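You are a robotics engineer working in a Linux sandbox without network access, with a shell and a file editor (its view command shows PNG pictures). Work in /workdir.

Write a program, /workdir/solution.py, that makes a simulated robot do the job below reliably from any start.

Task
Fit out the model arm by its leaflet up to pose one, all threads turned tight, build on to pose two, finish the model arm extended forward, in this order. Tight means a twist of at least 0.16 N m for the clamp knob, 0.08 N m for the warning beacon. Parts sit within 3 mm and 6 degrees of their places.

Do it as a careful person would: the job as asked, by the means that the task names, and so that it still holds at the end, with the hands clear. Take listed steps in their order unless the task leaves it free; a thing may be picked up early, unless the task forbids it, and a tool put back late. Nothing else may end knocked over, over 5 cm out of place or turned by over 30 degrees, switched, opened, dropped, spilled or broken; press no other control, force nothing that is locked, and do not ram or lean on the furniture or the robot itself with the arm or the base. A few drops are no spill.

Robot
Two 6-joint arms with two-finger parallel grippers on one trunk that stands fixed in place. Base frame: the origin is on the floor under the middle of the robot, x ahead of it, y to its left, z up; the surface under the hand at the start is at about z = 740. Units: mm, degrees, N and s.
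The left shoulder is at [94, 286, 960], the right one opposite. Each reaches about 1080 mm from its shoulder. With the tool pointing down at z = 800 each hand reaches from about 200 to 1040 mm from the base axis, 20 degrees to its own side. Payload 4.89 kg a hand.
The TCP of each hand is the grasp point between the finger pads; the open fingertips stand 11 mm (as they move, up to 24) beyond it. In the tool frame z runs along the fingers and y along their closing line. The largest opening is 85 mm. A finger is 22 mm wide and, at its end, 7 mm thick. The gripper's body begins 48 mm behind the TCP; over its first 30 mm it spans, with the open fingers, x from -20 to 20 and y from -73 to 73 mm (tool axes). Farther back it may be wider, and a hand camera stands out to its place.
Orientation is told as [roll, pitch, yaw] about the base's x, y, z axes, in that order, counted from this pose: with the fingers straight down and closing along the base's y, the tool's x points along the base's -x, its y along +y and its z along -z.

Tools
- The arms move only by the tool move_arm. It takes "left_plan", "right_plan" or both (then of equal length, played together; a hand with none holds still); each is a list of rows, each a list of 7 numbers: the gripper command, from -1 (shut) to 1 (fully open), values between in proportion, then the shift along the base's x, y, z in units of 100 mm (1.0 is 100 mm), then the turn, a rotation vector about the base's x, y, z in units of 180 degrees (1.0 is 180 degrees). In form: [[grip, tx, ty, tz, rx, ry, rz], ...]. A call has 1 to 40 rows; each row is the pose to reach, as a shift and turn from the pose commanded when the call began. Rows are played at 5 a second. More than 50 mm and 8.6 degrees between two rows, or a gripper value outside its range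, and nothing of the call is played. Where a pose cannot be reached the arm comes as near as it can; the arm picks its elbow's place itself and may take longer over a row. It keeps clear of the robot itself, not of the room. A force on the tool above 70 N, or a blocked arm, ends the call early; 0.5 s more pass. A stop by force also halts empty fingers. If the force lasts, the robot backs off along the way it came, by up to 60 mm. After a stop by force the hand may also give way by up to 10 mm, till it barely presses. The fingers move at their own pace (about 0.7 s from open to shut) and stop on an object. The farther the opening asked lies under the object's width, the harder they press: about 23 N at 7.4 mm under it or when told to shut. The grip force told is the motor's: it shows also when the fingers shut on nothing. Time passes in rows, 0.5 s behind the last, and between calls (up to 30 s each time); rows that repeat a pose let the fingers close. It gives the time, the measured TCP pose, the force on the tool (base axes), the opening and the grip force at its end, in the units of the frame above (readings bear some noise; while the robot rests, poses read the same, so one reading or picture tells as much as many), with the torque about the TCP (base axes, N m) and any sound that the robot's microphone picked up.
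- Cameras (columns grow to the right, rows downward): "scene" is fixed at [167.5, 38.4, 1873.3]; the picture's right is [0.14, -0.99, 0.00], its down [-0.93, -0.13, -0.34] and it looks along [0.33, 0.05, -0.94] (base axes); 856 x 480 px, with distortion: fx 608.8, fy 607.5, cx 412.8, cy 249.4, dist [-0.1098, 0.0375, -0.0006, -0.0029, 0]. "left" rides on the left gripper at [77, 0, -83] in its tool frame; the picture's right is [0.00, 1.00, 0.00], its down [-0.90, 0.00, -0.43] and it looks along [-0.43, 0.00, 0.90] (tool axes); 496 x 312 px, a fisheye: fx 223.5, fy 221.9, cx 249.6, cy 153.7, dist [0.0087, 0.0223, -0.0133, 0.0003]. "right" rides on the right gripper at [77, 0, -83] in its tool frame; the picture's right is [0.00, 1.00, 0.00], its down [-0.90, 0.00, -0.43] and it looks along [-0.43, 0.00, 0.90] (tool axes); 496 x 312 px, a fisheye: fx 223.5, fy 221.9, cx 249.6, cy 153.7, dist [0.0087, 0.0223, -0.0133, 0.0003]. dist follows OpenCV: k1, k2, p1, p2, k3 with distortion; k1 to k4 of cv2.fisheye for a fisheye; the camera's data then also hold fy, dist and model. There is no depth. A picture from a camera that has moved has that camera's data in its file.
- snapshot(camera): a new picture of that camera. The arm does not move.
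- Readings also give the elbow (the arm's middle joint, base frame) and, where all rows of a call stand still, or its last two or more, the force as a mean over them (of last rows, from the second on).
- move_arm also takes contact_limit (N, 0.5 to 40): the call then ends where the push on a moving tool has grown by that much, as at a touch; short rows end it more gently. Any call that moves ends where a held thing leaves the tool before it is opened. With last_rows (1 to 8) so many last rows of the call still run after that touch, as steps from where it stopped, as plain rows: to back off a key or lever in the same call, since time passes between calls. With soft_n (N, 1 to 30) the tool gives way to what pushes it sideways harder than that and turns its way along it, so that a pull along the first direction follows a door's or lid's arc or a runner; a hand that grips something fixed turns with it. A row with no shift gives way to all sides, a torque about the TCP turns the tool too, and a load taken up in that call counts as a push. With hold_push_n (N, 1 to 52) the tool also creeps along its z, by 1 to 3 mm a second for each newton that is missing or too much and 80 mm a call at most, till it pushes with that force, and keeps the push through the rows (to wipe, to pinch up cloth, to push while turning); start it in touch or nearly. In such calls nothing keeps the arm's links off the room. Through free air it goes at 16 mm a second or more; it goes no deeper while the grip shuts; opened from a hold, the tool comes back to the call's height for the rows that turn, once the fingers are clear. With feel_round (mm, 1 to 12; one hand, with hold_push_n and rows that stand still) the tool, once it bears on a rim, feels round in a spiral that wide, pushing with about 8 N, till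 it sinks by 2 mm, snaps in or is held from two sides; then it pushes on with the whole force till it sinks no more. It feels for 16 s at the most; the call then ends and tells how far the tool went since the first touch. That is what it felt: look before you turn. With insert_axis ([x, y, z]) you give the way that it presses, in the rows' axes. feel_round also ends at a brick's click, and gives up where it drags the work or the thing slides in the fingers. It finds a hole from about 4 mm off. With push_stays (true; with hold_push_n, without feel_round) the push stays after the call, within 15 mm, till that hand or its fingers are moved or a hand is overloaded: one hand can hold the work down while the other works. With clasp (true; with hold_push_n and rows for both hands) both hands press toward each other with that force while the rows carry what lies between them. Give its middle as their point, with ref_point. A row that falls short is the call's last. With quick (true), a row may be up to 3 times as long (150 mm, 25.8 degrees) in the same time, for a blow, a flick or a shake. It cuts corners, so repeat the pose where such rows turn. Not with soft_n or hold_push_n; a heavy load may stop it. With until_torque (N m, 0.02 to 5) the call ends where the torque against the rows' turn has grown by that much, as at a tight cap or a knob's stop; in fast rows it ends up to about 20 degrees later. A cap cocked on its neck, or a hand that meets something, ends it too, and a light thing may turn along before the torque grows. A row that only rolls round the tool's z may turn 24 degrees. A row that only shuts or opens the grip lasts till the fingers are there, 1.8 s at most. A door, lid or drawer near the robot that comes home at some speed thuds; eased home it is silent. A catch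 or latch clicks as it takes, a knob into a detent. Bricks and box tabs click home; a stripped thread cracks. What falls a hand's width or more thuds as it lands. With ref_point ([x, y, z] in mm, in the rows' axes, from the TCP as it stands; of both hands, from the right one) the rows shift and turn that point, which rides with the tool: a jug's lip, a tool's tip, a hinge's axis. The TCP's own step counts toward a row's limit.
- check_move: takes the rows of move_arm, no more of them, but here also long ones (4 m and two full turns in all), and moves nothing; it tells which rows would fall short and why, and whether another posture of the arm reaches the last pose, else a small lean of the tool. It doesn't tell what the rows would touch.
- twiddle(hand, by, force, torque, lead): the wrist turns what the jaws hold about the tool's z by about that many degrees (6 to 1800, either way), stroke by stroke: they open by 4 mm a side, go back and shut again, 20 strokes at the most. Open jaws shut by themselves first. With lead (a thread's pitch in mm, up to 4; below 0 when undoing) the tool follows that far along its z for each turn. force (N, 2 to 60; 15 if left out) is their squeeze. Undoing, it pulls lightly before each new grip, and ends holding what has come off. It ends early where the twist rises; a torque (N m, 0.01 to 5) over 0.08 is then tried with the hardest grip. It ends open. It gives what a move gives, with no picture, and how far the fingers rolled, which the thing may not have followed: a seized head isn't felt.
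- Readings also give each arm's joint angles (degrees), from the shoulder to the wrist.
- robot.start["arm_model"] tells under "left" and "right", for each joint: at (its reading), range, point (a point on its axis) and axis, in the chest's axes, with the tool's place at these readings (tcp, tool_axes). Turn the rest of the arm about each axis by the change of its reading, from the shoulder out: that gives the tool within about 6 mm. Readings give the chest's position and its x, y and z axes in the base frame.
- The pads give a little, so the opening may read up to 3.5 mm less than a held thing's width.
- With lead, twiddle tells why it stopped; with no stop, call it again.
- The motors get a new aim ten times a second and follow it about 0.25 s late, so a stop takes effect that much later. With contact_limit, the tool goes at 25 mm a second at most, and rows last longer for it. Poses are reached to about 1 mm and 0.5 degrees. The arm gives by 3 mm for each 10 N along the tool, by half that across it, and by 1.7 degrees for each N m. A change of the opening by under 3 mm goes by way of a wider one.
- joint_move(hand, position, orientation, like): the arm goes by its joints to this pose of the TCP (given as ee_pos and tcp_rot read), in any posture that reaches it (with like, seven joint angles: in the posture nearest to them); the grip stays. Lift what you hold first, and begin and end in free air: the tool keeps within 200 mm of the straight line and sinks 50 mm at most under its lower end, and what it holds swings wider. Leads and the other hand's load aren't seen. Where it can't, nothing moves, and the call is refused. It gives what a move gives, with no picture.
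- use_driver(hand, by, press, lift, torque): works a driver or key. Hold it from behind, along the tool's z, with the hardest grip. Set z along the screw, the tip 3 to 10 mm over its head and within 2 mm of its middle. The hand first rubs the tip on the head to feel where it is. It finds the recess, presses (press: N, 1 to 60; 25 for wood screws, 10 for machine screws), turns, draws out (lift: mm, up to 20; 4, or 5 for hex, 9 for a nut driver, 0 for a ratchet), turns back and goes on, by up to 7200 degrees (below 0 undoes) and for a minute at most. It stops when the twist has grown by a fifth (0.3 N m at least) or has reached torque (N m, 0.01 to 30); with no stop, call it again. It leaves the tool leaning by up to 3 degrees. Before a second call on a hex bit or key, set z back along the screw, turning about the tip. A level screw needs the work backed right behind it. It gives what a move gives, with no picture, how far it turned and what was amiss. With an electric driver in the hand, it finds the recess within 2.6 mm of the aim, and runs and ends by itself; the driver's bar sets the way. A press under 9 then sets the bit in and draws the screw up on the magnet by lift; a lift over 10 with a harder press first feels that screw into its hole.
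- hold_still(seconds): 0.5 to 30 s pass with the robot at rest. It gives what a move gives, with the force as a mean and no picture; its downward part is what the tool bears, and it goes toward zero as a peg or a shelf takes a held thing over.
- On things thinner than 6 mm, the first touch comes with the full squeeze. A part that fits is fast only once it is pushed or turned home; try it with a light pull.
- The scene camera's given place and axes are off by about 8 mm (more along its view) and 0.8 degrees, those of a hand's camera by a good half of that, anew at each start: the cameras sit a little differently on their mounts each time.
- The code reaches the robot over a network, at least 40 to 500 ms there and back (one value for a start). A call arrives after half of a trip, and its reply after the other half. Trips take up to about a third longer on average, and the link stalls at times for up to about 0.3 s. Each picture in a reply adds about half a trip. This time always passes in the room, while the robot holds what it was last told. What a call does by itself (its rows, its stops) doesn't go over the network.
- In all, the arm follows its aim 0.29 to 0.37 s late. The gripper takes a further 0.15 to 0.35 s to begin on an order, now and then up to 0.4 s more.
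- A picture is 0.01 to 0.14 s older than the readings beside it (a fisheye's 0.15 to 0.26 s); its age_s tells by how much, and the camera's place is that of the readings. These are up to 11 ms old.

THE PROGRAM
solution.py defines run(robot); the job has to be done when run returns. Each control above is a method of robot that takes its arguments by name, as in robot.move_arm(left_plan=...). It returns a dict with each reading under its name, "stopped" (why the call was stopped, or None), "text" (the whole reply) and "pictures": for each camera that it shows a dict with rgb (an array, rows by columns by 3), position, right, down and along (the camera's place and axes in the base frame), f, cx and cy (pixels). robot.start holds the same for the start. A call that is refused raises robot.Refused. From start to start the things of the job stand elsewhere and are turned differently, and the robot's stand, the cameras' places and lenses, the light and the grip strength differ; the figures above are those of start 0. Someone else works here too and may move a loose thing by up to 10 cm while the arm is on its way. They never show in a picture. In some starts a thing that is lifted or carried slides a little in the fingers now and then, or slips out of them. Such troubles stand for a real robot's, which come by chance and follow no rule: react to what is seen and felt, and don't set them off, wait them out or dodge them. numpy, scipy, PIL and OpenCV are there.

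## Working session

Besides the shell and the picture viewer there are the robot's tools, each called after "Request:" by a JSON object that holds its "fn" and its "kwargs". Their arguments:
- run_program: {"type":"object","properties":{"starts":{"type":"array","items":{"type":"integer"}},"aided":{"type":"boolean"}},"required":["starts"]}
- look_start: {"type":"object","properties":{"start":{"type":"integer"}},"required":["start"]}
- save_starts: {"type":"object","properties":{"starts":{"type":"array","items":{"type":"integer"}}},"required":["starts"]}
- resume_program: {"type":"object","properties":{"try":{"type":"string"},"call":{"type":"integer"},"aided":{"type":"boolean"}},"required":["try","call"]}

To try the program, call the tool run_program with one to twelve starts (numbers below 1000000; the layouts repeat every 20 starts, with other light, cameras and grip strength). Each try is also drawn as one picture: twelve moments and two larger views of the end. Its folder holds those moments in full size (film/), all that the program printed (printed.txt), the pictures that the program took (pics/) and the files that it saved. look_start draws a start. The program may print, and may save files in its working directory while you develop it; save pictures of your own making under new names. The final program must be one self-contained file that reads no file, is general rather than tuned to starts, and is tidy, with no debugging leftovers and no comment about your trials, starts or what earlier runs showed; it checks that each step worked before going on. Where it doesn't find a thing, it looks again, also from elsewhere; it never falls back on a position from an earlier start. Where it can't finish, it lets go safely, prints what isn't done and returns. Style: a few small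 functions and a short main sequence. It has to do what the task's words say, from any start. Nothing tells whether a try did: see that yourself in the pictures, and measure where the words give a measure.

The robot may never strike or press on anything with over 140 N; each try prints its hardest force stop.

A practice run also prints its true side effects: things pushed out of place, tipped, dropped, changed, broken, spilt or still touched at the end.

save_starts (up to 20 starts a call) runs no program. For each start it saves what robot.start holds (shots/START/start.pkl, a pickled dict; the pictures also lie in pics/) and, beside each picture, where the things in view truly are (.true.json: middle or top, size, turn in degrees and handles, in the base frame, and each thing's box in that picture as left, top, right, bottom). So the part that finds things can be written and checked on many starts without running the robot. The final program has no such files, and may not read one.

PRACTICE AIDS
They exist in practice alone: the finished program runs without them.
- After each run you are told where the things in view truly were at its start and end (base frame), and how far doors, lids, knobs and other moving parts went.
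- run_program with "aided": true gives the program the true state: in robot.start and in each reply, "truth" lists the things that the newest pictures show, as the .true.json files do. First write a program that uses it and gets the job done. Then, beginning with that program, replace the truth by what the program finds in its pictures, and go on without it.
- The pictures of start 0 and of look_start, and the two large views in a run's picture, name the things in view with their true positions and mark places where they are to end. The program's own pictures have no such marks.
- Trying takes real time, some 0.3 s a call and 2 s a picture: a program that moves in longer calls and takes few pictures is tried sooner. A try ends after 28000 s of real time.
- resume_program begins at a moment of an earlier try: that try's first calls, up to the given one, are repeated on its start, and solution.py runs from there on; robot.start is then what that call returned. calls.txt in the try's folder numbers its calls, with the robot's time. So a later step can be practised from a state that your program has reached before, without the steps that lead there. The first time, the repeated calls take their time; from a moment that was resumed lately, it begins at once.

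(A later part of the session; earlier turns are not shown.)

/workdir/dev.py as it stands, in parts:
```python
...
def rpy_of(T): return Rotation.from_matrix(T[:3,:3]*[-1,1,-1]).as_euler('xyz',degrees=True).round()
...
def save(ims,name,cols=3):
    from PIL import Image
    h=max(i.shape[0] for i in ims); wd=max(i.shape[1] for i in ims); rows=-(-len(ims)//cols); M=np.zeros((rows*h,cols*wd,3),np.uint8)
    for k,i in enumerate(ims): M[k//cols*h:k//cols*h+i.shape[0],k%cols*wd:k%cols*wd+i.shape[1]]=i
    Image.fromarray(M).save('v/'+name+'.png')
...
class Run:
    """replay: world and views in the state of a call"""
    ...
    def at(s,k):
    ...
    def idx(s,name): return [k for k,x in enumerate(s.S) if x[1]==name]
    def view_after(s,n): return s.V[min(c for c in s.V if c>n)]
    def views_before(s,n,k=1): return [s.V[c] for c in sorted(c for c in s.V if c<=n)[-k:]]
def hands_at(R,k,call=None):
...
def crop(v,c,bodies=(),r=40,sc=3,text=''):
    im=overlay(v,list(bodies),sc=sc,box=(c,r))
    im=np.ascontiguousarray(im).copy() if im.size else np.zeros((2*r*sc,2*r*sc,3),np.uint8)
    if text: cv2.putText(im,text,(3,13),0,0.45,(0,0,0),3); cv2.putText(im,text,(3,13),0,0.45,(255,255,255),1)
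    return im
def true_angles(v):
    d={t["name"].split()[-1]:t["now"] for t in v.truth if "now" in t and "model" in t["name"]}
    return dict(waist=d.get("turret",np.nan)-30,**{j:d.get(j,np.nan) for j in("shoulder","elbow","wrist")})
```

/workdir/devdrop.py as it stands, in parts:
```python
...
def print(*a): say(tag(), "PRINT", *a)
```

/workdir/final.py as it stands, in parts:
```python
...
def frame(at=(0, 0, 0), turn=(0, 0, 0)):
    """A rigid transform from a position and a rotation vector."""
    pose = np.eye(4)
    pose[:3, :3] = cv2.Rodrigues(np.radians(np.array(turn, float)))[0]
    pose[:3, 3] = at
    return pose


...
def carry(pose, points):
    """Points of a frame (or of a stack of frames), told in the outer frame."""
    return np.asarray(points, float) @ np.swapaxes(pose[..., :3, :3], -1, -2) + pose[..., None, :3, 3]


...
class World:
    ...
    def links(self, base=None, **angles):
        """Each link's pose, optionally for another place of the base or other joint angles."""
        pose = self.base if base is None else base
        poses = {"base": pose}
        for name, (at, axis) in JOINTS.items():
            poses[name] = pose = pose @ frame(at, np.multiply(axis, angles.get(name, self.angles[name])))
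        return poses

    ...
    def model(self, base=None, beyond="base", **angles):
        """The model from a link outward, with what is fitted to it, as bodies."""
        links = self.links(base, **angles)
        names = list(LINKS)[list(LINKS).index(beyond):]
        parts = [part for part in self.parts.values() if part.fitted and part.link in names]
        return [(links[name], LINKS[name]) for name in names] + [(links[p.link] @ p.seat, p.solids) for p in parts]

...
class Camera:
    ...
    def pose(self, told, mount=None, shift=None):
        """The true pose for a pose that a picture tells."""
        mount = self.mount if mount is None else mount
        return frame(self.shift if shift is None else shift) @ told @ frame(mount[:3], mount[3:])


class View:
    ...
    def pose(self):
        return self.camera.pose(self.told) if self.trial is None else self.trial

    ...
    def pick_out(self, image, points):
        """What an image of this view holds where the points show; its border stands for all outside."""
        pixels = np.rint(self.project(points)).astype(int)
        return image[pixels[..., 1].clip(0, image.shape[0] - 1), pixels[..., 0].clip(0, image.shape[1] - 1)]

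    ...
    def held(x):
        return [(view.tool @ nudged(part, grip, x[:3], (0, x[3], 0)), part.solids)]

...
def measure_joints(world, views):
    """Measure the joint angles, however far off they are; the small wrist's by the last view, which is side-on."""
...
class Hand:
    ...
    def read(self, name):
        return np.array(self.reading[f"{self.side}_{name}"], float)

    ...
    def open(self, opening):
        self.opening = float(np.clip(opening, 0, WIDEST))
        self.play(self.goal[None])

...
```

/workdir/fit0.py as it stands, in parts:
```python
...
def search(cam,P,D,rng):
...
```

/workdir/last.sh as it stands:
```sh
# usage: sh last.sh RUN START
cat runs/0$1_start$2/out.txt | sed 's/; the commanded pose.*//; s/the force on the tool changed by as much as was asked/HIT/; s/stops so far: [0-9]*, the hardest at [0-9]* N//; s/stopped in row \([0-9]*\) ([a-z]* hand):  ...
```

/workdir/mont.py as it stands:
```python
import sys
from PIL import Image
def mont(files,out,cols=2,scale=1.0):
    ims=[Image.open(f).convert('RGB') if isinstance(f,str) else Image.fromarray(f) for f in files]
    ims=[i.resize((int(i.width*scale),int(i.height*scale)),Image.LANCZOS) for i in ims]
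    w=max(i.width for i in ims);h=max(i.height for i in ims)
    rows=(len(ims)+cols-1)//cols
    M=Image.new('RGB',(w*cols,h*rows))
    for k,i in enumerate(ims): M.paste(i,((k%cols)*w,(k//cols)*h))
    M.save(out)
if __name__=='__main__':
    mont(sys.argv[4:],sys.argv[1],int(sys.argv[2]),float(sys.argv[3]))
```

View /workdir/v/a.png

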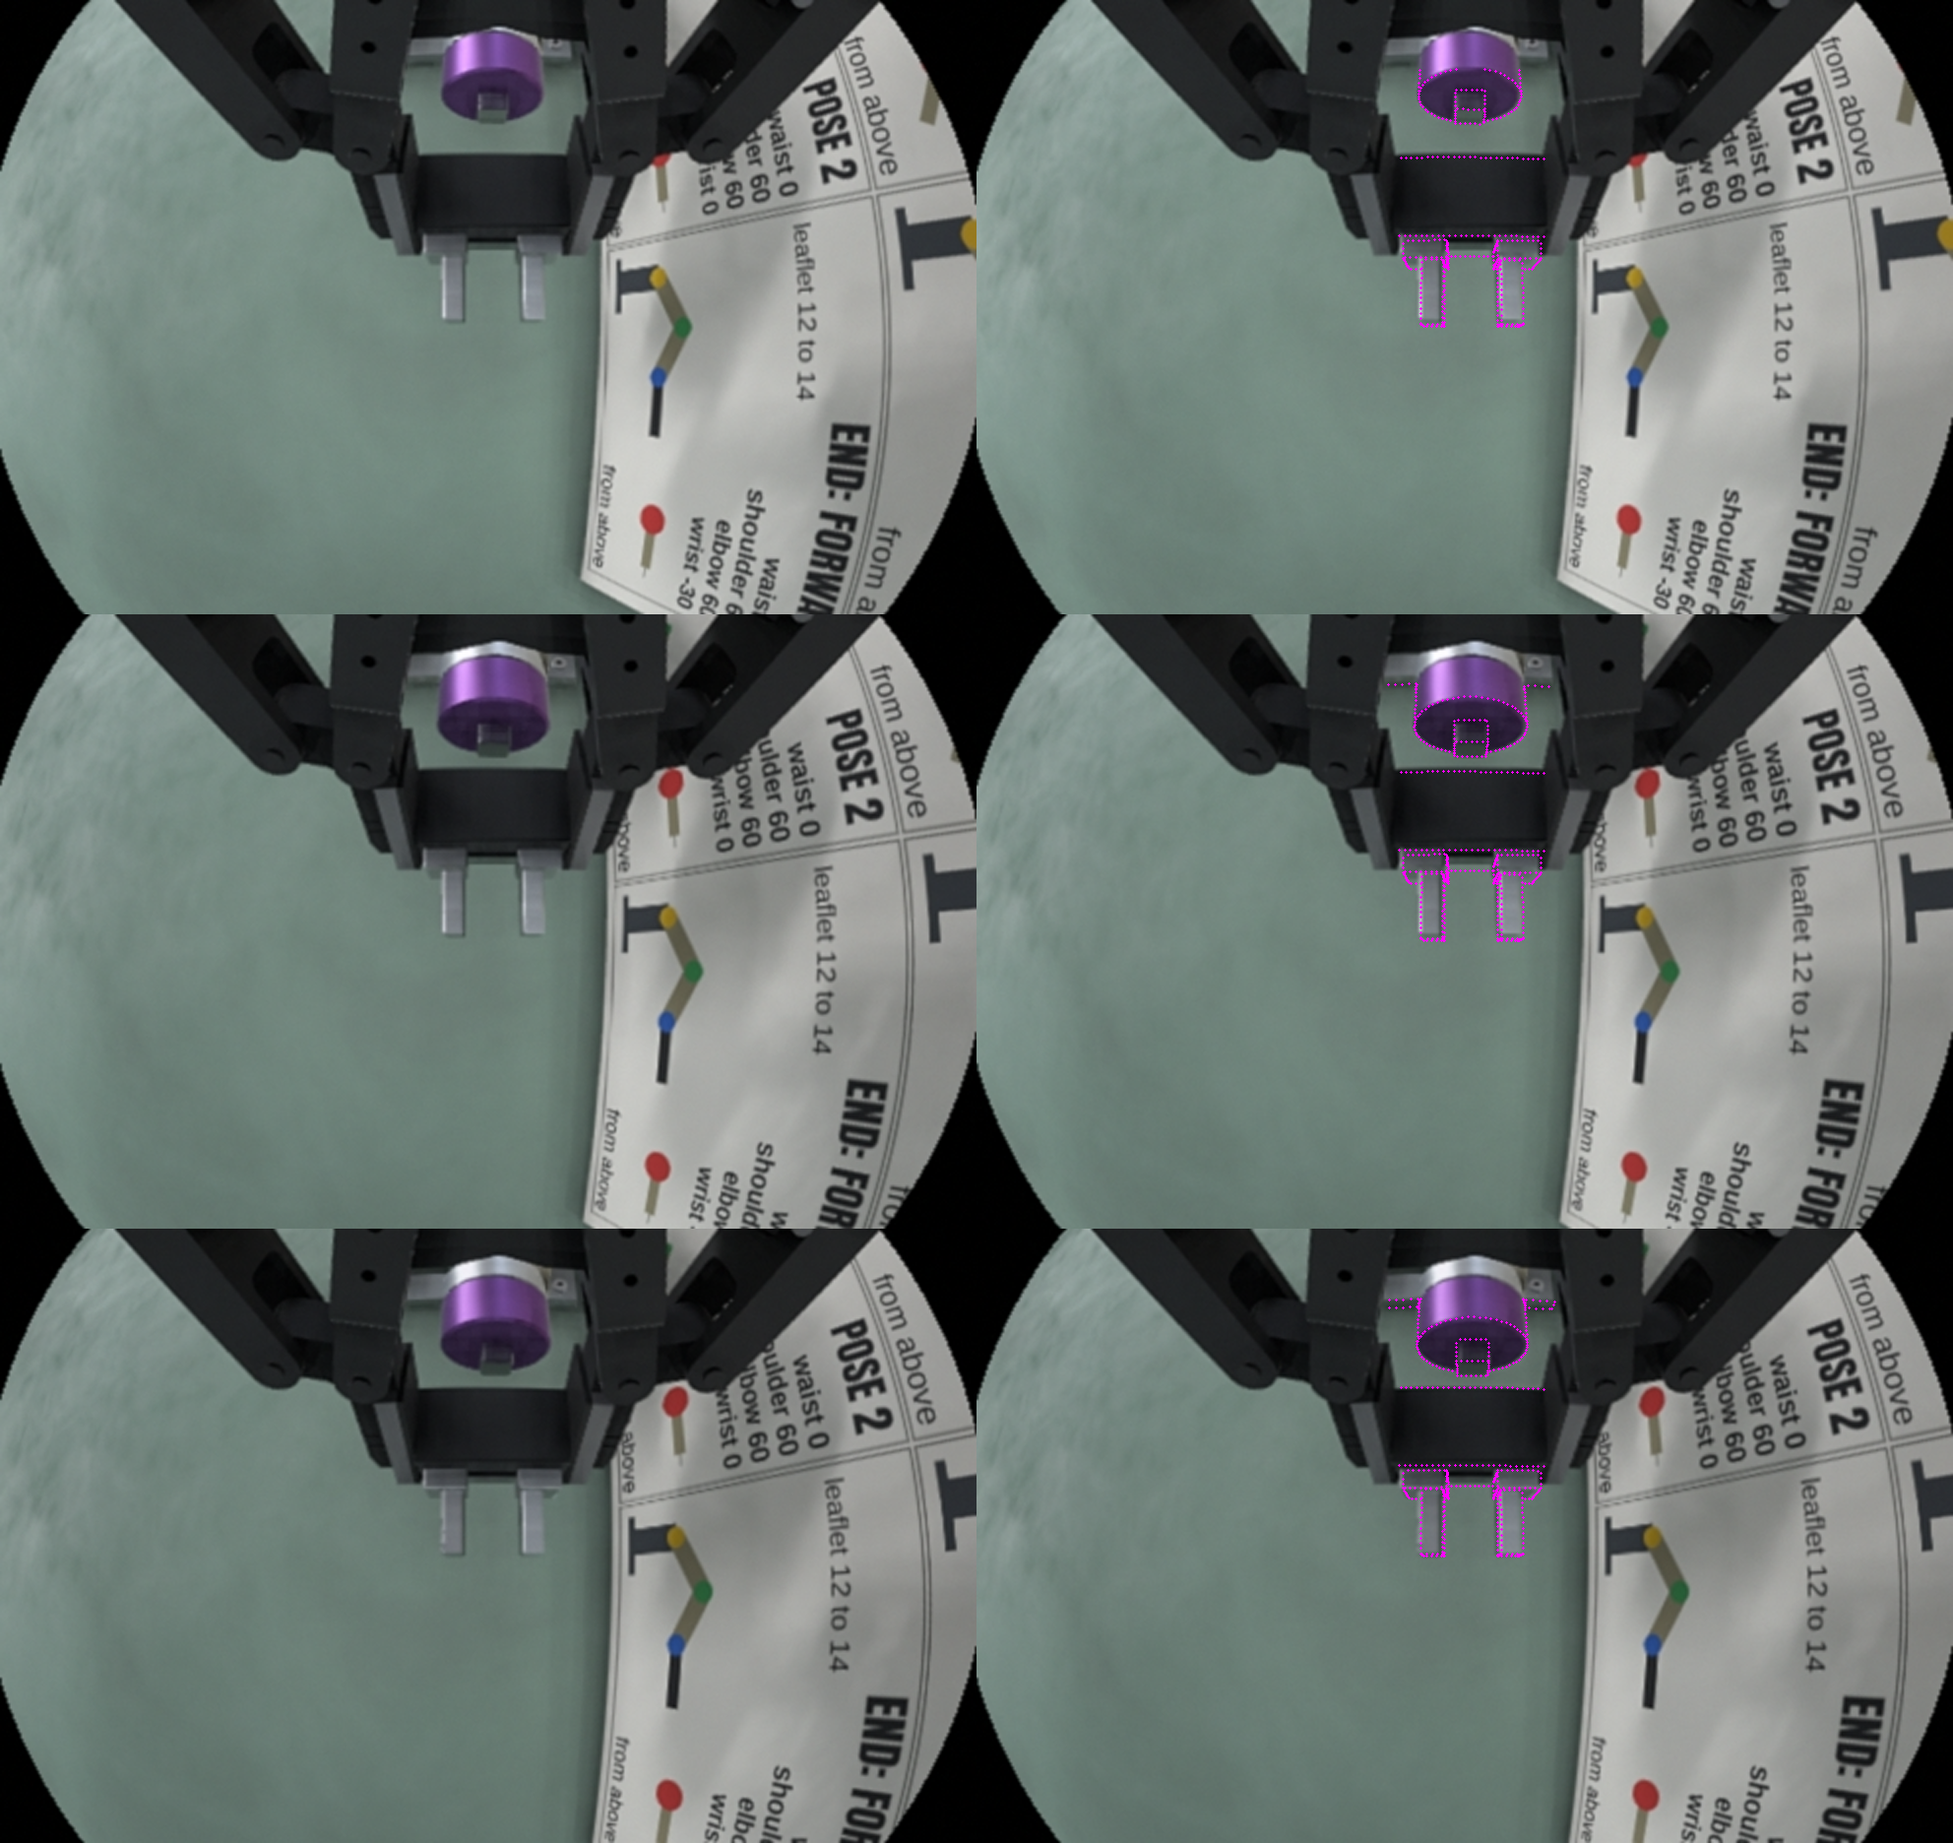

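```bash
cd /workdir && cat > t.py <<'E'
from dev import *
ims=[]
for run,s in ((20,21),(19,1),(19,10),(19,7)):
    R=Run(run,s); c=[]
    for n,v in R.V.items():
        t=[t for t in (v.truth or []) if t['name']=='model hand']
        if not t or t[0]['tilt']<80 or t[0]['centre'][2]>770: continue
        k=max([i for i,x in enumerate(R.S) if x[0]<=n] or [0]); w,st=R.at(k)
        p=w.parts['model hand']
        if p.pose is None or abs(p.pose[2,2])>0.3 or np.linalg.norm(p.place-t[0]['centre'])>6: continue
        d=v.eye-p.place; f=-(p.pose[:3,2]@d)/np.linalg.norm(d)**2
        if v.pick_out(v.free,p.place): c.append((f,n,k))
    for f,n,k in sorted(c)[::-1][:2]:
        w,st=R.at(k); p=w.parts['model hand']; v=R.V[n]; v.rgb=255*(v.rgb/255)**0.5
        ims.append(crop(v,p.place,r=40,sc=5,text=f'{run} {s} {n}'))
save(ims,'a',4)
E
python3 t.py; for s in 1 10 7; do sh last.sh 19 $s | grep -A3 "take == model hand" | grep -v 4.5 | cut -c1-140 | head -9; echo; done
```

```text
1533 3359 take == model hand right [-0 45 -24] gap 42.0
1535 3362 DROP model hand at [684 -174 814]
1537 3366 PRINT Trying again: rehearsed drop.
1543 3374 joints 0.84 [-0.7 61.7 59.6 -34.8] true [-0.5 61.7 59.7 -33.9]
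--
1584 3483 take == model hand right [-0 20 -37] gap 42.0
1594 3498 seat 2 d [1.4 1 -0.2] 0.8
1597 3502 held [0 16 -90] d [-0.9 0.5 -0.6] -0.2 err [0.2 -0.4 -1] y180 t86 
--

1284 2210 take == model hand right [-0 -40 16] gap 41.9
1286 2214 DROP model hand at [619 -173 813]
1288 2216 PRINT Trying again: rehearsed drop.
1294 2224 joints 0.83 [-0.1 64.8 58.9 -30.3] true [0 64.8 59.1 -29.1]
--
1335 2314 take == model hand right [0 15 -50] gap 41.9
1345 2325 seat 2 d [1.1 0.8 -0.8] 0.5
1348 2328 held [0 18 -90] d [-0.4 0.2 -0.4] -0.1 err [1.1 0.3 -0.6] y0 t93 
--

1579 3204 take == model hand right [-0 -40 -28] gap 42.0
1581 3209 DROP model hand at [818 -358 845]
1583 3213 PRINT Trying again: rehearsed drop.
--
1630 3316 take == model hand right [0 -20 40] gap 42.0
1640 3331 seat 2 d [-0.8 0.4 0.5] 0.9
1643 3334 held [0 -15 89] d [0.4 0.4 0.1] -0.3 err [-0.9 1.2 0.2] y179 t85 
```

View /workdir/v/a.png

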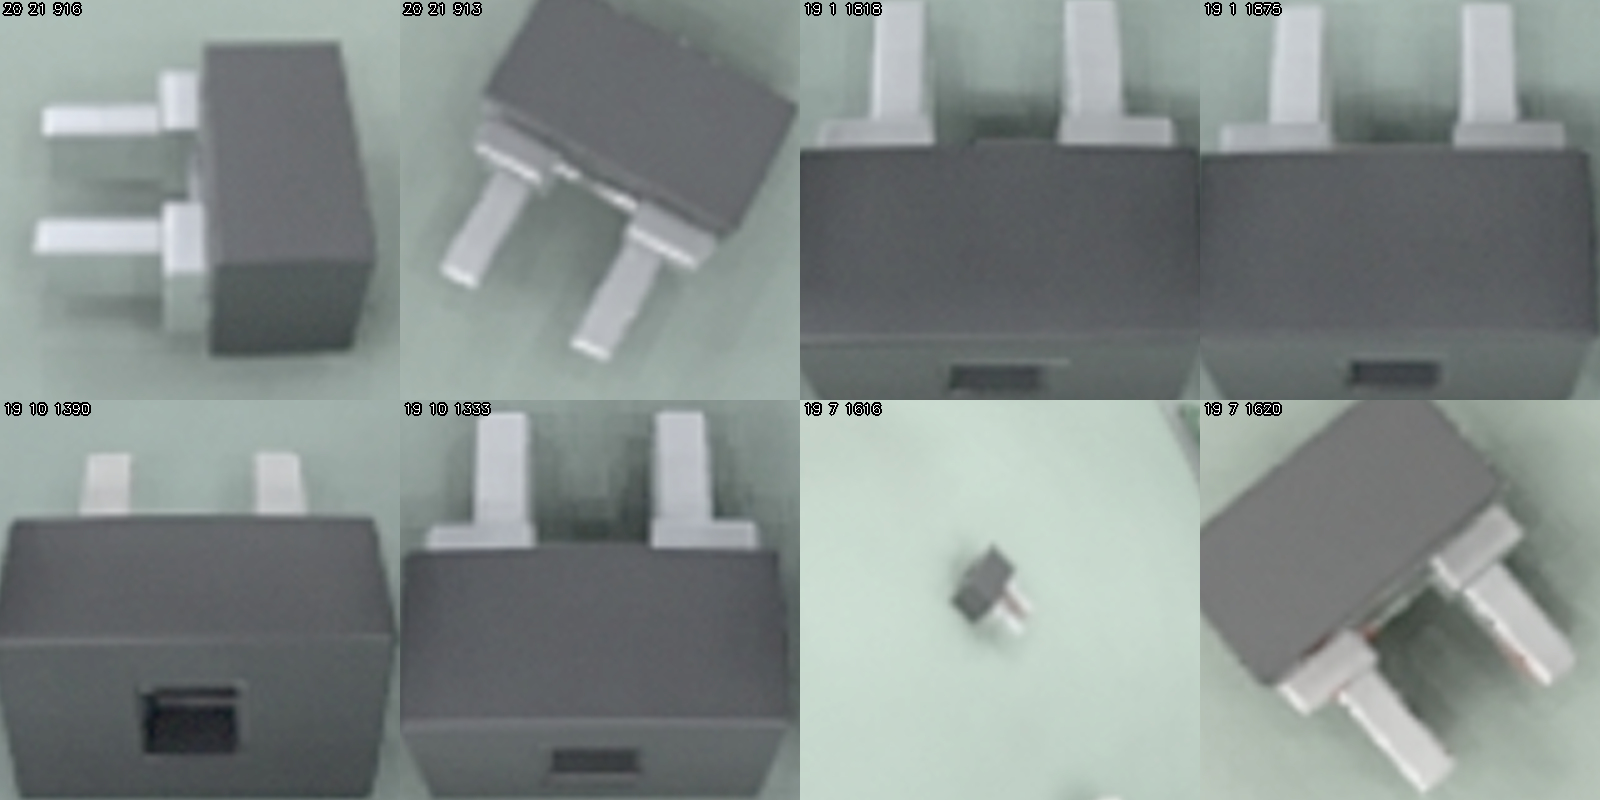

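```bash
cd /workdir && ls runs | tr '\n' ' ' | cut -c1-1500; cat > t.py <<'E'
from dev import *
import re
for d in sorted(glob.glob('runs/01[789]_start*')+glob.glob('runs/020_start*')):
    run,s=int(d[5:8]),int(d.split('start')[1])
    try: R=Run(run,s)
    except Exception as e: continue
    lines=open(d+'/out.txt').read().split('\n')
    seen={}
    for k in R.idx('check_held'):
        w,H,h=hands_at(R,k)
        if h.held is None or h.held.link!='wrist': continue
        v=R.view_after(R.S[k][0]); t=[t for t in v.truth if t['name']==h.held.name]
        if not t or t[0]['centre'][2]<790: continue
        p=h.held
        if np.linalg.norm(w.seat(p)[:3,3]-t[0]['centre'])>70: continue
        seen[p.name]=seen.get(p.name,0)+1
        if seen[p.name]>3: continue
        A=true_angles(v); piv=[x for x in R.V[min(R.V)].truth+v.truth if x['name'] in('model arm shoulder','model arm turret')][0]['pivot']
        if np.isnan(list(A.values())).any():
            for u in R.views_before(v.call,8)[::-1]:
                for j,a in true_angles(u).items():
                    if np.isnan(A[j]): A[j]=a
        seat=w.links(frame((*piv[:2],740)),**A)['wrist']@p.seat
        loc=carry(np.linalg.inv(seat),[t[0]['centre']])[0]-p.centre
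        tl=t[0]['tilt']-np.degrees(np.arccos(seat[2,2]))
        nxt=[l for l in lines if l.strip() and l.split()[0].isdigit() and int(l.split()[0])>v.call][:3]
        z=[re.search(r'rel \[(.*?)\]',l).group(1).split() for l in nxt if ' 4.5 ' in l and 'rel' in l]
        up=seat[2,1]
        print(run,s,p.name[:3],rpy_of(v.tool).astype(int),'x %.1f up %.1f off %.1f tilt %.1f'%(loc[0],loc[1]*np.sign(up),loc[2],tl),'yaw',t[0]['yaw'],[float(a[2]) for a in z])
E
python3 t.py
```

```text
002_start1 003_start0 004_start0 005_start0 006_start0 007_start0 008_start0 009_start0 010_start0 011_start0 012_start0 013_start0 014_start0 015_start0 016_start0 016_start1 016_start2 016_start3 017_start0 017_start1 017_start2 017_start4 017_start5 017_start6 018_start0 018_start1 018_start10 018_start11 018_start12 018_start13 018_start14 018_start3 018_start5 018_start7 018_start8 018_start9 019_start1 019_start10 019_start14 019_start15 019_start16 019_start17 019_start18 019_start19 019_start3 019_start5 019_start7 019_start9 020_start21 020_start22 020_start24 020_start26 020_start30 020_start35 020_start36 020_start38 020_start39 020_start47 
17 0 for [  0 -42  90] x -0.6 up 1.6 off 22.2 tilt -1.0 yaw 180.0 []
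17 2 for [  0  45 -90] x -0.9 up -0.4 off 22.5 tilt 0.4 yaw 0.0 []
17 2 mod [  0 -48  89] x -0.3 up -1.6 off 21.5 tilt -1.5 yaw -1.0 []
17 4 for [  0 -40  90] x -0.6 up 1.0 off 23.0 tilt -1.4 yaw -94.0 []
17 4 mod [  0  45 -90] x 0.0 up -1.8 off 21.8 tilt -0.2 yaw -180.0 []
17 6 for [ -22   48 -107] x -0.4 up -0.5 off 19.2 tilt -1.0 yaw 180.0 []
17 6 mod [  0 -45  90] x -0.9 up -1.2 off 22.2 tilt -0.2 yaw 180.0 []
18 0 for [  0 -41  90] x -0.3 up 1.4 off 21.7 tilt -1.5 yaw 180.0 [2.6]
18 0 mod [  0 -48  89] x -0.4 up -0.5 off 22.6 tilt 1.4 yaw -1.0 [2.9]
18 1 for [  0  48 -90] x 0.1 up 1.8 off 21.6 tilt 0.0 yaw 68.0 [8.4, 6.6, 8.2]
18 1 for [  0  39 -90] x 1.0 up 10.9 off 22.5 tilt -10.7 yaw 91.0 [7.7, 8.0, 7.4]
18 1 for [  0  39 -90] x 1.0 up 14.6 off 21.1 tilt -13.1 yaw 85.0 [7.7, 7.5, 7.2]
18 11 for [  0 -40  90] x 1.5 up 1.9 off 23.0 tilt -1.8 yaw 89.0 [1.7]
18 11 mod [  0 -45  90] x 0.3 up -0.3 off 21.0 tilt -1.1 yaw 180.0 [2.3]
18 12 for [  0 -46  90] x 0.0 up 3.3 off 21.0 tilt -1.1 yaw -103.0 [6.5, 3.5]
18 12 mod [  0 -46  90] x 0.0 up -0.6 off 22.9 tilt -0.2 yaw -180.0 [6.6, 4.1]
18 13 for [  0 -41  89] x -1.8 up 0.5 off 19.7 tilt -1.4 yaw 94.0 [7.9, 3.4]
18 13 mod [  0 -42  90] x -0.5 up -0.0 off 21.8 tilt 0.5 yaw 0.0 [3.8]
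18 8 for [ 21 -43  74] x 0.7 up 2.2 off 19.8 tilt -1.4 yaw 90.0 [4.2]
18 8 mod [  0 -47  90] x 0.4 up -0.2 off 22.7 tilt 0.9 yaw -180.0 [4.5]
19 1 for [  0 -47  90] x 0.5 up 1.5 off 22.3 tilt -1.8 yaw -86.0 [3.7]
19 1 mod [  0  16 -90] x 0.1 up 4.7 off 21.4 tilt -1.5 yaw 180.0 [9.0, 8.6, 8.8]
19 1 mod [  0  17 -90] x -1.2 up 4.0 off 20.8 tilt -2.0 yaw 180.0 [8.5, 8.4, 8.5]
19 1 mod [  0  20 -90] x -1.0 up 4.7 off 22.6 tilt -1.0 yaw -180.0 [8.6, 8.8, 8.3]
19 10 for [  0 -43  90] x -1.0 up 2.3 off 22.1 tilt -2.8 yaw -89.0 [6.1]
19 10 mod [  0  18 -90] x 0.0 up 4.6 off 20.9 tilt -1.8 yaw 0.0 [9.2, 9.3, 9.1]
19 10 mod [  0  -4 -90] x 0.0 up 1.3 off 20.9 tilt -0.2 yaw 0.0 [7.8, 9.0, 8.9]
19 10 mod [ 0 33 90] x nan up nan off nan tilt nan yaw -180.0 [13.2, 12.3]
19 14 for [ 21 -43  74] x 0.0 up 1.4 off 23.2 tilt -1.9 yaw -80.0 [3.9]
19 14 mod [  0  45 -90] x 0.0 up -1.2 off 22.0 tilt -0.1 yaw -180.0 [4.7]
19 15 for [  0 -42  90] x 0.0 up 2.4 off 21.4 tilt -1.5 yaw 0.0 [3.3]
19 15 mod [  0  48 -90] x 1.0 up 0.4 off 20.3 tilt -0.2 yaw 0.0 [7.9, 8.2, 8.1]
19 15 mod [  0  49 -90] x -1.0 up -0.2 off 21.6 tilt 0.2 yaw 0.0 [6.7, 8.1, 8.8]
19 16 for [  0 -45  61] x 0.1 up 1.1 off 21.1 tilt -1.5 yaw 56.0 [2.6]
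19 16 mod [  0 -55  61] x 0.3 up -0.1 off 22.5 tilt -0.8 yaw -29.0 [2.8]
19 17 for [  0  47 -90] x 1.1 up 0.2 off 20.9 tilt -0.3 yaw 0.0 [3.1]
19 17 mod [  0 -43  90] x -0.6 up 0.9 off 22.1 tilt 0.4 yaw 180.0 [3.3]
19 19 for [  0  41 -90] x 0.8 up -0.8 off 19.8 tilt -1.1 yaw -180.0 [4.4]
19 19 mod [  0 -42  90] x -0.6 up -0.1 off 23.0 tilt -0.1 yaw 180.0 [3.5]
19 3 for [  0 -41  90] x 0.5 up 1.3 off 22.3 tilt -1.0 yaw -96.0 [3.3]
19 3 mod [  0 -50  90] x 0.7 up 1.3 off 20.4 tilt -1.4 yaw 180.0 [3.3]
19 7 for [  0 -45  88] x 0.3 up 1.4 off 21.5 tilt 0.6 yaw -96.0 [6.8]
19 7 mod [  0 -15  89] x -1.0 up -0.3 off 22.6 tilt 1.2 yaw 179.0 [4.5]
19 9 for [  0 -41  90] x -0.3 up 2.2 off 22.9 tilt -0.6 yaw 94.0 [6.4]
19 9 mod [  0 -41  89] x 0.1 up -1.5 off 21.9 tilt 0.4 yaw 179.0 [3.5]
20 21 for [  0 -41  89] x -0.2 up 4.6 off 22.5 tilt -3.7 yaw -119.0 [8.1, 7.9, 8.0]
20 21 for [  0  45 -90] x 0.0 up -1.0 off 21.9 tilt -0.5 yaw 0.0 [4.1]
20 21 mod [ 0 20 90] x 0.0 up 0.7 off 20.0 tilt -0.5 yaw 1.0 [8.5, 8.6, 8.6]
20 21 mod [ 0 18 90] x -2.0 up 3.7 off 22.0 tilt -1.1 yaw 0.0 [8.0, 7.6, 7.7]
20 21 mod [ 0 14 90] x -1.0 up 1.4 off 20.6 tilt -1.0 yaw 0.0 [8.4, 8.4, 8.4]
20 22 for [ -21   45 -106] x 1.0 up 0.2 off 20.6 tilt 0.1 yaw 0.0 [3.1]
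20 22 mod [  0 -52  90] x -1.0 up 0.5 off 20.7 tilt -0.1 yaw 0.0 [3.9]
20 24 for [  0 -45  90] x -1.2 up 3.1 off 23.0 tilt -1.8 yaw -87.0 [6.9, 7.0]
20 24 for [  0 -43  90] x -0.2 up 1.6 off 21.6 tilt -0.3 yaw 0.0 [3.9]
20 24 mod [ 0 17 90] x 0.8 up 0.1 off 21.6 tilt 0.4 yaw -180.0 [3.4]
20 26 for [  0  46 -91] x 0.5 up 0.6 off 22.1 tilt -1.4 yaw 102.0 [6.8]
20 26 mod [  0 -16  89] x -1.7 up 0.8 off 21.1 tilt -0.9 yaw 0.0 [3.5]
20 30 for [ -38   36 -118] x 0.0 up 4.2 off 21.3 tilt -3.4 yaw -95.0 [7.2, 7.2, 3.0]
20 30 mod [  0  44 -90] x 0.0 up 0.0 off 22.5 tilt -0.4 yaw 0.0 [3.7]
20 35 for [  0  42 -90] x -0.6 up 3.5 off 22.7 tilt -4.2 yaw -88.0 [7.4, 7.5, 7.2]
20 35 for [  0  46 -90] x -1.0 up 2.9 off 21.9 tilt -1.0 yaw -95.0 [3.0]
20 35 mod [  0  46 -90] x 3.0 up 1.1 off 21.9 tilt -0.6 yaw 0.0 [3.1]
20 36 for [  0 -42  90] x -3.0 up -0.5 off 23.2 tilt 0.2 yaw 104.0 [8.4, 2.3]
20 36 mod [ 0 17 90] x -0.2 up 2.5 off 20.8 tilt -0.4 yaw 0.0 [8.0, 7.8, 9.0]
20 38 for [  0 -42  90] x 0.1 up 0.2 off 22.5 tilt -0.1 yaw 88.0 [5.4]
20 38 mod [  0 -42  89] x 0.7 up 0.7 off 22.5 tilt -0.0 yaw 0.0 [3.9]
20 39 for [  0 -42  90] x 0.5 up 1.4 off 20.7 tilt -1.9 yaw -141.0 [3.8]
20 39 mod [  0 -41  89] x -1.4 up 2.2 off 21.8 tilt -0.9 yaw 179.0 [6.4]
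20 47 for [  0  46 -90] x -1.5 up 0.6 off 21.4 tilt -1.0 yaw 88.0 [2.5]
20 47 mod [  0  47 -90] x 0.7 up 0.9 off 21.7 tilt -0.3 yaw 0.0 [3.7]
```

```bash
cd /workdir && for s in 21 22 24 26 30 35 36 38 39 47; do echo $s $(sh last.sh 20 $s | awk '/== wrist/{f=1} f' | grep -E " joints |seated force sensor -?[0-9]" | sed 's/.* joints/J/; s/.*seated force.*/SENSOR/' | head -6 | tr '\n' ' '); done; cat mkjoints.py; cat mkseats.py
```

```text
21 J [-0.2 59.8 59.7 -33] true [-0.2 59.8 60 -30.1] J [-0 60.1 60.4 -30.5] true [0 60.1 60.5 -30.1] J [0 60.2 60.6 -30.8] true [0 60.2 60.7 -30.4] SENSOR J [0 60.2 60.6 -31.1] true [0 60.2 60.7 -30.4] J [-0.1 60.7 62 -30.6] true [0 60.6 62.1 -29.6]
22 J [0 60.5 58.4 -32.3] true [0 60.3 58.7 -32.1] J [0 60.5 58.8 -32.7] true [0 60.4 58.8 -32.1] SENSOR J [0 60.5 59.2 -32.6] true [0 60.5 58.9 -32.2]
24 J [-0.2 61.5 59.1 -33.6] true [-0.2 61.5 59.3 -33] J [-0.3 61.5 59.1 -35.4] true [-0.2 61.5 59.3 -33] J [-0.1 62.2 68 -35.5] true [0 62.3 68.2 -35.8] J [-0 62.5 67.8 -36.6] true [0 62.3 68.2 -35.8] J [0 62.5 59.7 -37.5] true [0 62.3 60 -35.8] J [-0.1 62.3 59.7 -36.1] true [0 62.3 60 -35.8]
26 J [-0.4 61.1 59.1 -35.4] true [-0.4 61 59.5 -33.1] J [-0.4 61.1 59.3 -37.7] true [-0.4 61 59.5 -33.1] J [-0.4 61.1 59.2 -34.3] true [-0.4 61 59.5 -33.1] J [-0.3 61.1 59.1 -34.2] true [-0.3 61 59.3 -34.4] SENSOR J [-0.3 61 59.3 -34.7] true [-0.3 61 59.3 -34.4]
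30 J [-0.1 61 57.5 -32.1] true [0 60.9 57.9 -32.4] J [-0.2 60.9 57.6 -35] true [0 60.9 57.9 -32.4] J [-0.1 61 57.9 -34.9] true [0 61.1 58.1 -34.8] SENSOR J [-0 61 58.1 -36.2] true [0 61.1 58.2 -36.2] J [0 61.1 57.9 -36.1] true [0 61.1 58.2 -36.2]
35 J [-0.1 60.4 56.9 -30.9] true [-0.1 60.4 57.1 -31.3] J [-0.1 60.4 56.9 -35] true [-0.1 60.4 57.1 -31.3] J [-0.1 60.8 57.5 -32] true [0 60.7 57.6 -31.3] J [-0 60.8 57.5 -32.6] true [0 60.8 57.6 -31.8] SENSOR J [-0.1 60.7 57.8 -33] true [-0.1 60.8 57.5 -32.6]
36 J [-0 62.2 56.7 -31.3] true [0 62.1 56.9 -32.2] J [-0.2 62.3 57.5 -32.2] true [-0.2 62.3 57.6 -32.5] SENSOR J [0.1 62.3 57.9 -33.6] true [0 62.4 57.8 -33.5]
38 J [-0.3 60.4 58.4 -31.7] true [-0.3 60.3 58.6 -31.8] J [-0.4 60.3 58.6 -32.2] true [-0.4 60.3 58.6 -31.9] SENSOR J [-0.3 60.4 58.7 -32.5] true [-0.4 60.4 58.6 -32.1]
39 J [-0.5 62.9 57.2 -32.9] true [-0.4 62.8 57.5 -33.4] J [-0.7 62.9 57.5 -34.1] true [-0.6 62.9 57.6 -33.6] SENSOR J [-0.4 63 58.3 -36.2] true [-0.4 63.1 58.2 -36] J [-0.3 63.1 58.2 -36.1] true [-0.4 63.1 58.2 -36] J [-0.4 63.3 58.3 -30.7] true [-0.5 63.2 58.4 -30.7]
47 J [-0.5 61.1 58 -32] true [-0.4 60.9 58.5 -32.4] J [-0.5 60.9 58.4 -33.1] true [-0.4 60.9 58.5 -32.4] J [-0.5 61.1 58.7 -32.8] true [-0.4 61.1 59 -32.8] SENSOR J [-0.4 61.1 59.2 -34] true [-0.4 61.2 59.2 -33.9]
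from dev import *
D=[]
for d in sorted(glob.glob('runs/01[89]_start*')+glob.glob('runs/02*_start*')):
    run=int(d[5:8]); s=int(d.split('start')[1])
    R=Run(run,s); cnt={}
    for k in R.idx('measure_joints'):
        w,st=R.at(k); n=R.S[k][0]; V=R.views_before(n,2)
        key=(tuple(p.fitted for p in w.parts.values()),tuple(round(a/30) for a in w.angles.values()))
        if key in cnt or R.S[k-1][1] not in('turn_joint','check_held'): continue
        cnt[key]=1
        D.append(pickle.loads(pickle.dumps(dict(run=run,s=s,n=n,name='force sensor',st=st,apart=np.full((1,1),1000.),after=R.S[k-1][1],V=[dict(rgb=v.rgb.astype(np.uint8),told=v.told,gap=v.gap,side=v.side,truth=v.truth) for v in V],pics={h:dict(R.L[0][2]['pictures'][h]) for h in('left','right')}))))
pickle.dump([d for d in D if d['after']=='turn_joint' or d['st']['angles']['elbow']>40],open('joints.pkl','wb')); print(len(D))
from dev import *
import re,sys
D=[]
for d in sorted(glob.glob('runs/01[789]_start*')+glob.glob('runs/02*_start*')):
    run=int(d[5:8]); s=int(d.split('start')[1])
    if run<18: continue
    R=Run(run,s); cnt={}
    for k in R.idx('check_held'):
        w,st=R.at(k); h=st['hands'][st['cur']]; name=h['held']; n=R.S[k][0]
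        if R.S[k-1][1]!='sight_seat' or w.parts[name].link not in('wrist',): continue
        cnt[name]=cnt.get(name,0)+1
        if cnt[name]>2: continue
        V=[R.V[c] for c in sorted(R.V) if R.S[k-1][0]<c<=n+2]
        V0=R.views_before(R.S[k-1][0],8)
        D.append(pickle.loads(pickle.dumps(dict(run=run,s=s,n=n,name=name,st=st,apart=np.full((1,1),1000.),grip=h['grip'],V=[dict(rgb=v.rgb.astype(np.uint8),told=v.told,gap=v.gap,side=v.side,truth=v.truth) for v in V],pics={h:dict(R.L[0][2]['pictures'][h]) for h in('left','right')}))))
pickle.dump(D,open('seats.pkl','wb')); print(len(D))
```

```bash
cd /workdir && cat > t.py <<'E'
from dev import *
ims=[]
for s in (21,26,36):
    R=Run(20,s)
    k=[k for k in R.idx('measure_joints') if R.S[k-1][1]=='turn_joint' and R.S[k][2]['angles']['wrist']<-20][0]
    w,st=R.at(k); V=R.views_before(R.S[k][0],2); print(s,w.angles)
    measure_joints(w,V); A=dict(w.angles); print(A,true_angles(V[1]))
    c=w.links()['wrist']@np.array([15,0,20,1.])
    ims+= [crop(V[1],c[:3],[],r=48,sc=6),crop(V[1],c[:3],w.model(),r=48,sc=6,text=str(round(A['wrist'],1)))]
    w.angles=true_angles(V[1]); ims+=[crop(V[1],c[:3],w.model(),r=48,sc=6,text='true')]
save(ims,'a',3)
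E
python3 t.py
```

```text
21 {'waist': np.float64(0.013558027103137745), 'shoulder': np.float64(59.79207902113365), 'elbow': np.float64(59.309684978170495), 'wrist': np.float64(-31.272627342442913)}
{'waist': np.float64(-0.24110623233778014), 'shoulder': np.float64(59.82355060023568), 'elbow': np.float64(59.67783460677431), 'wrist': np.float64(-33.01046013546276)} {'waist': -0.1999999999999993, 'shoulder': 59.8, 'elbow': 60.0, 'wrist': -30.1}
26 {'waist': np.float64(-0.05672487205725507), 'shoulder': np.float64(60.66397543232125), 'elbow': np.float64(58.81914077279539), 'wrist': np.float64(-31.435465379132047)}
{'waist': np.float64(-0.35884102508995336), 'shoulder': np.float64(61.14767141946329), 'elbow': np.float64(59.09664264913045), 'wrist': np.float64(-35.38083555020491)} {'waist': -0.3999999999999986, 'shoulder': 61.0, 'elbow': 59.5, 'wrist': -33.1}
36 {'waist': np.float64(0.030130107280288414), 'shoulder': np.float64(61.24439324020799), 'elbow': np.float64(56.80644675957888), 'wrist': np.float64(-31.5535900322805)}
{'waist': np.float64(-0.01332925789968759), 'shoulder': np.float64(62.15759562959256), 'elbow': np.float64(56.74649247714294), 'wrist': np.float64(-31.30776641489711)} {'waist': 0.0, 'shoulder': 62.1, 'elbow': 56.9, 'wrist': -32.2}
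```

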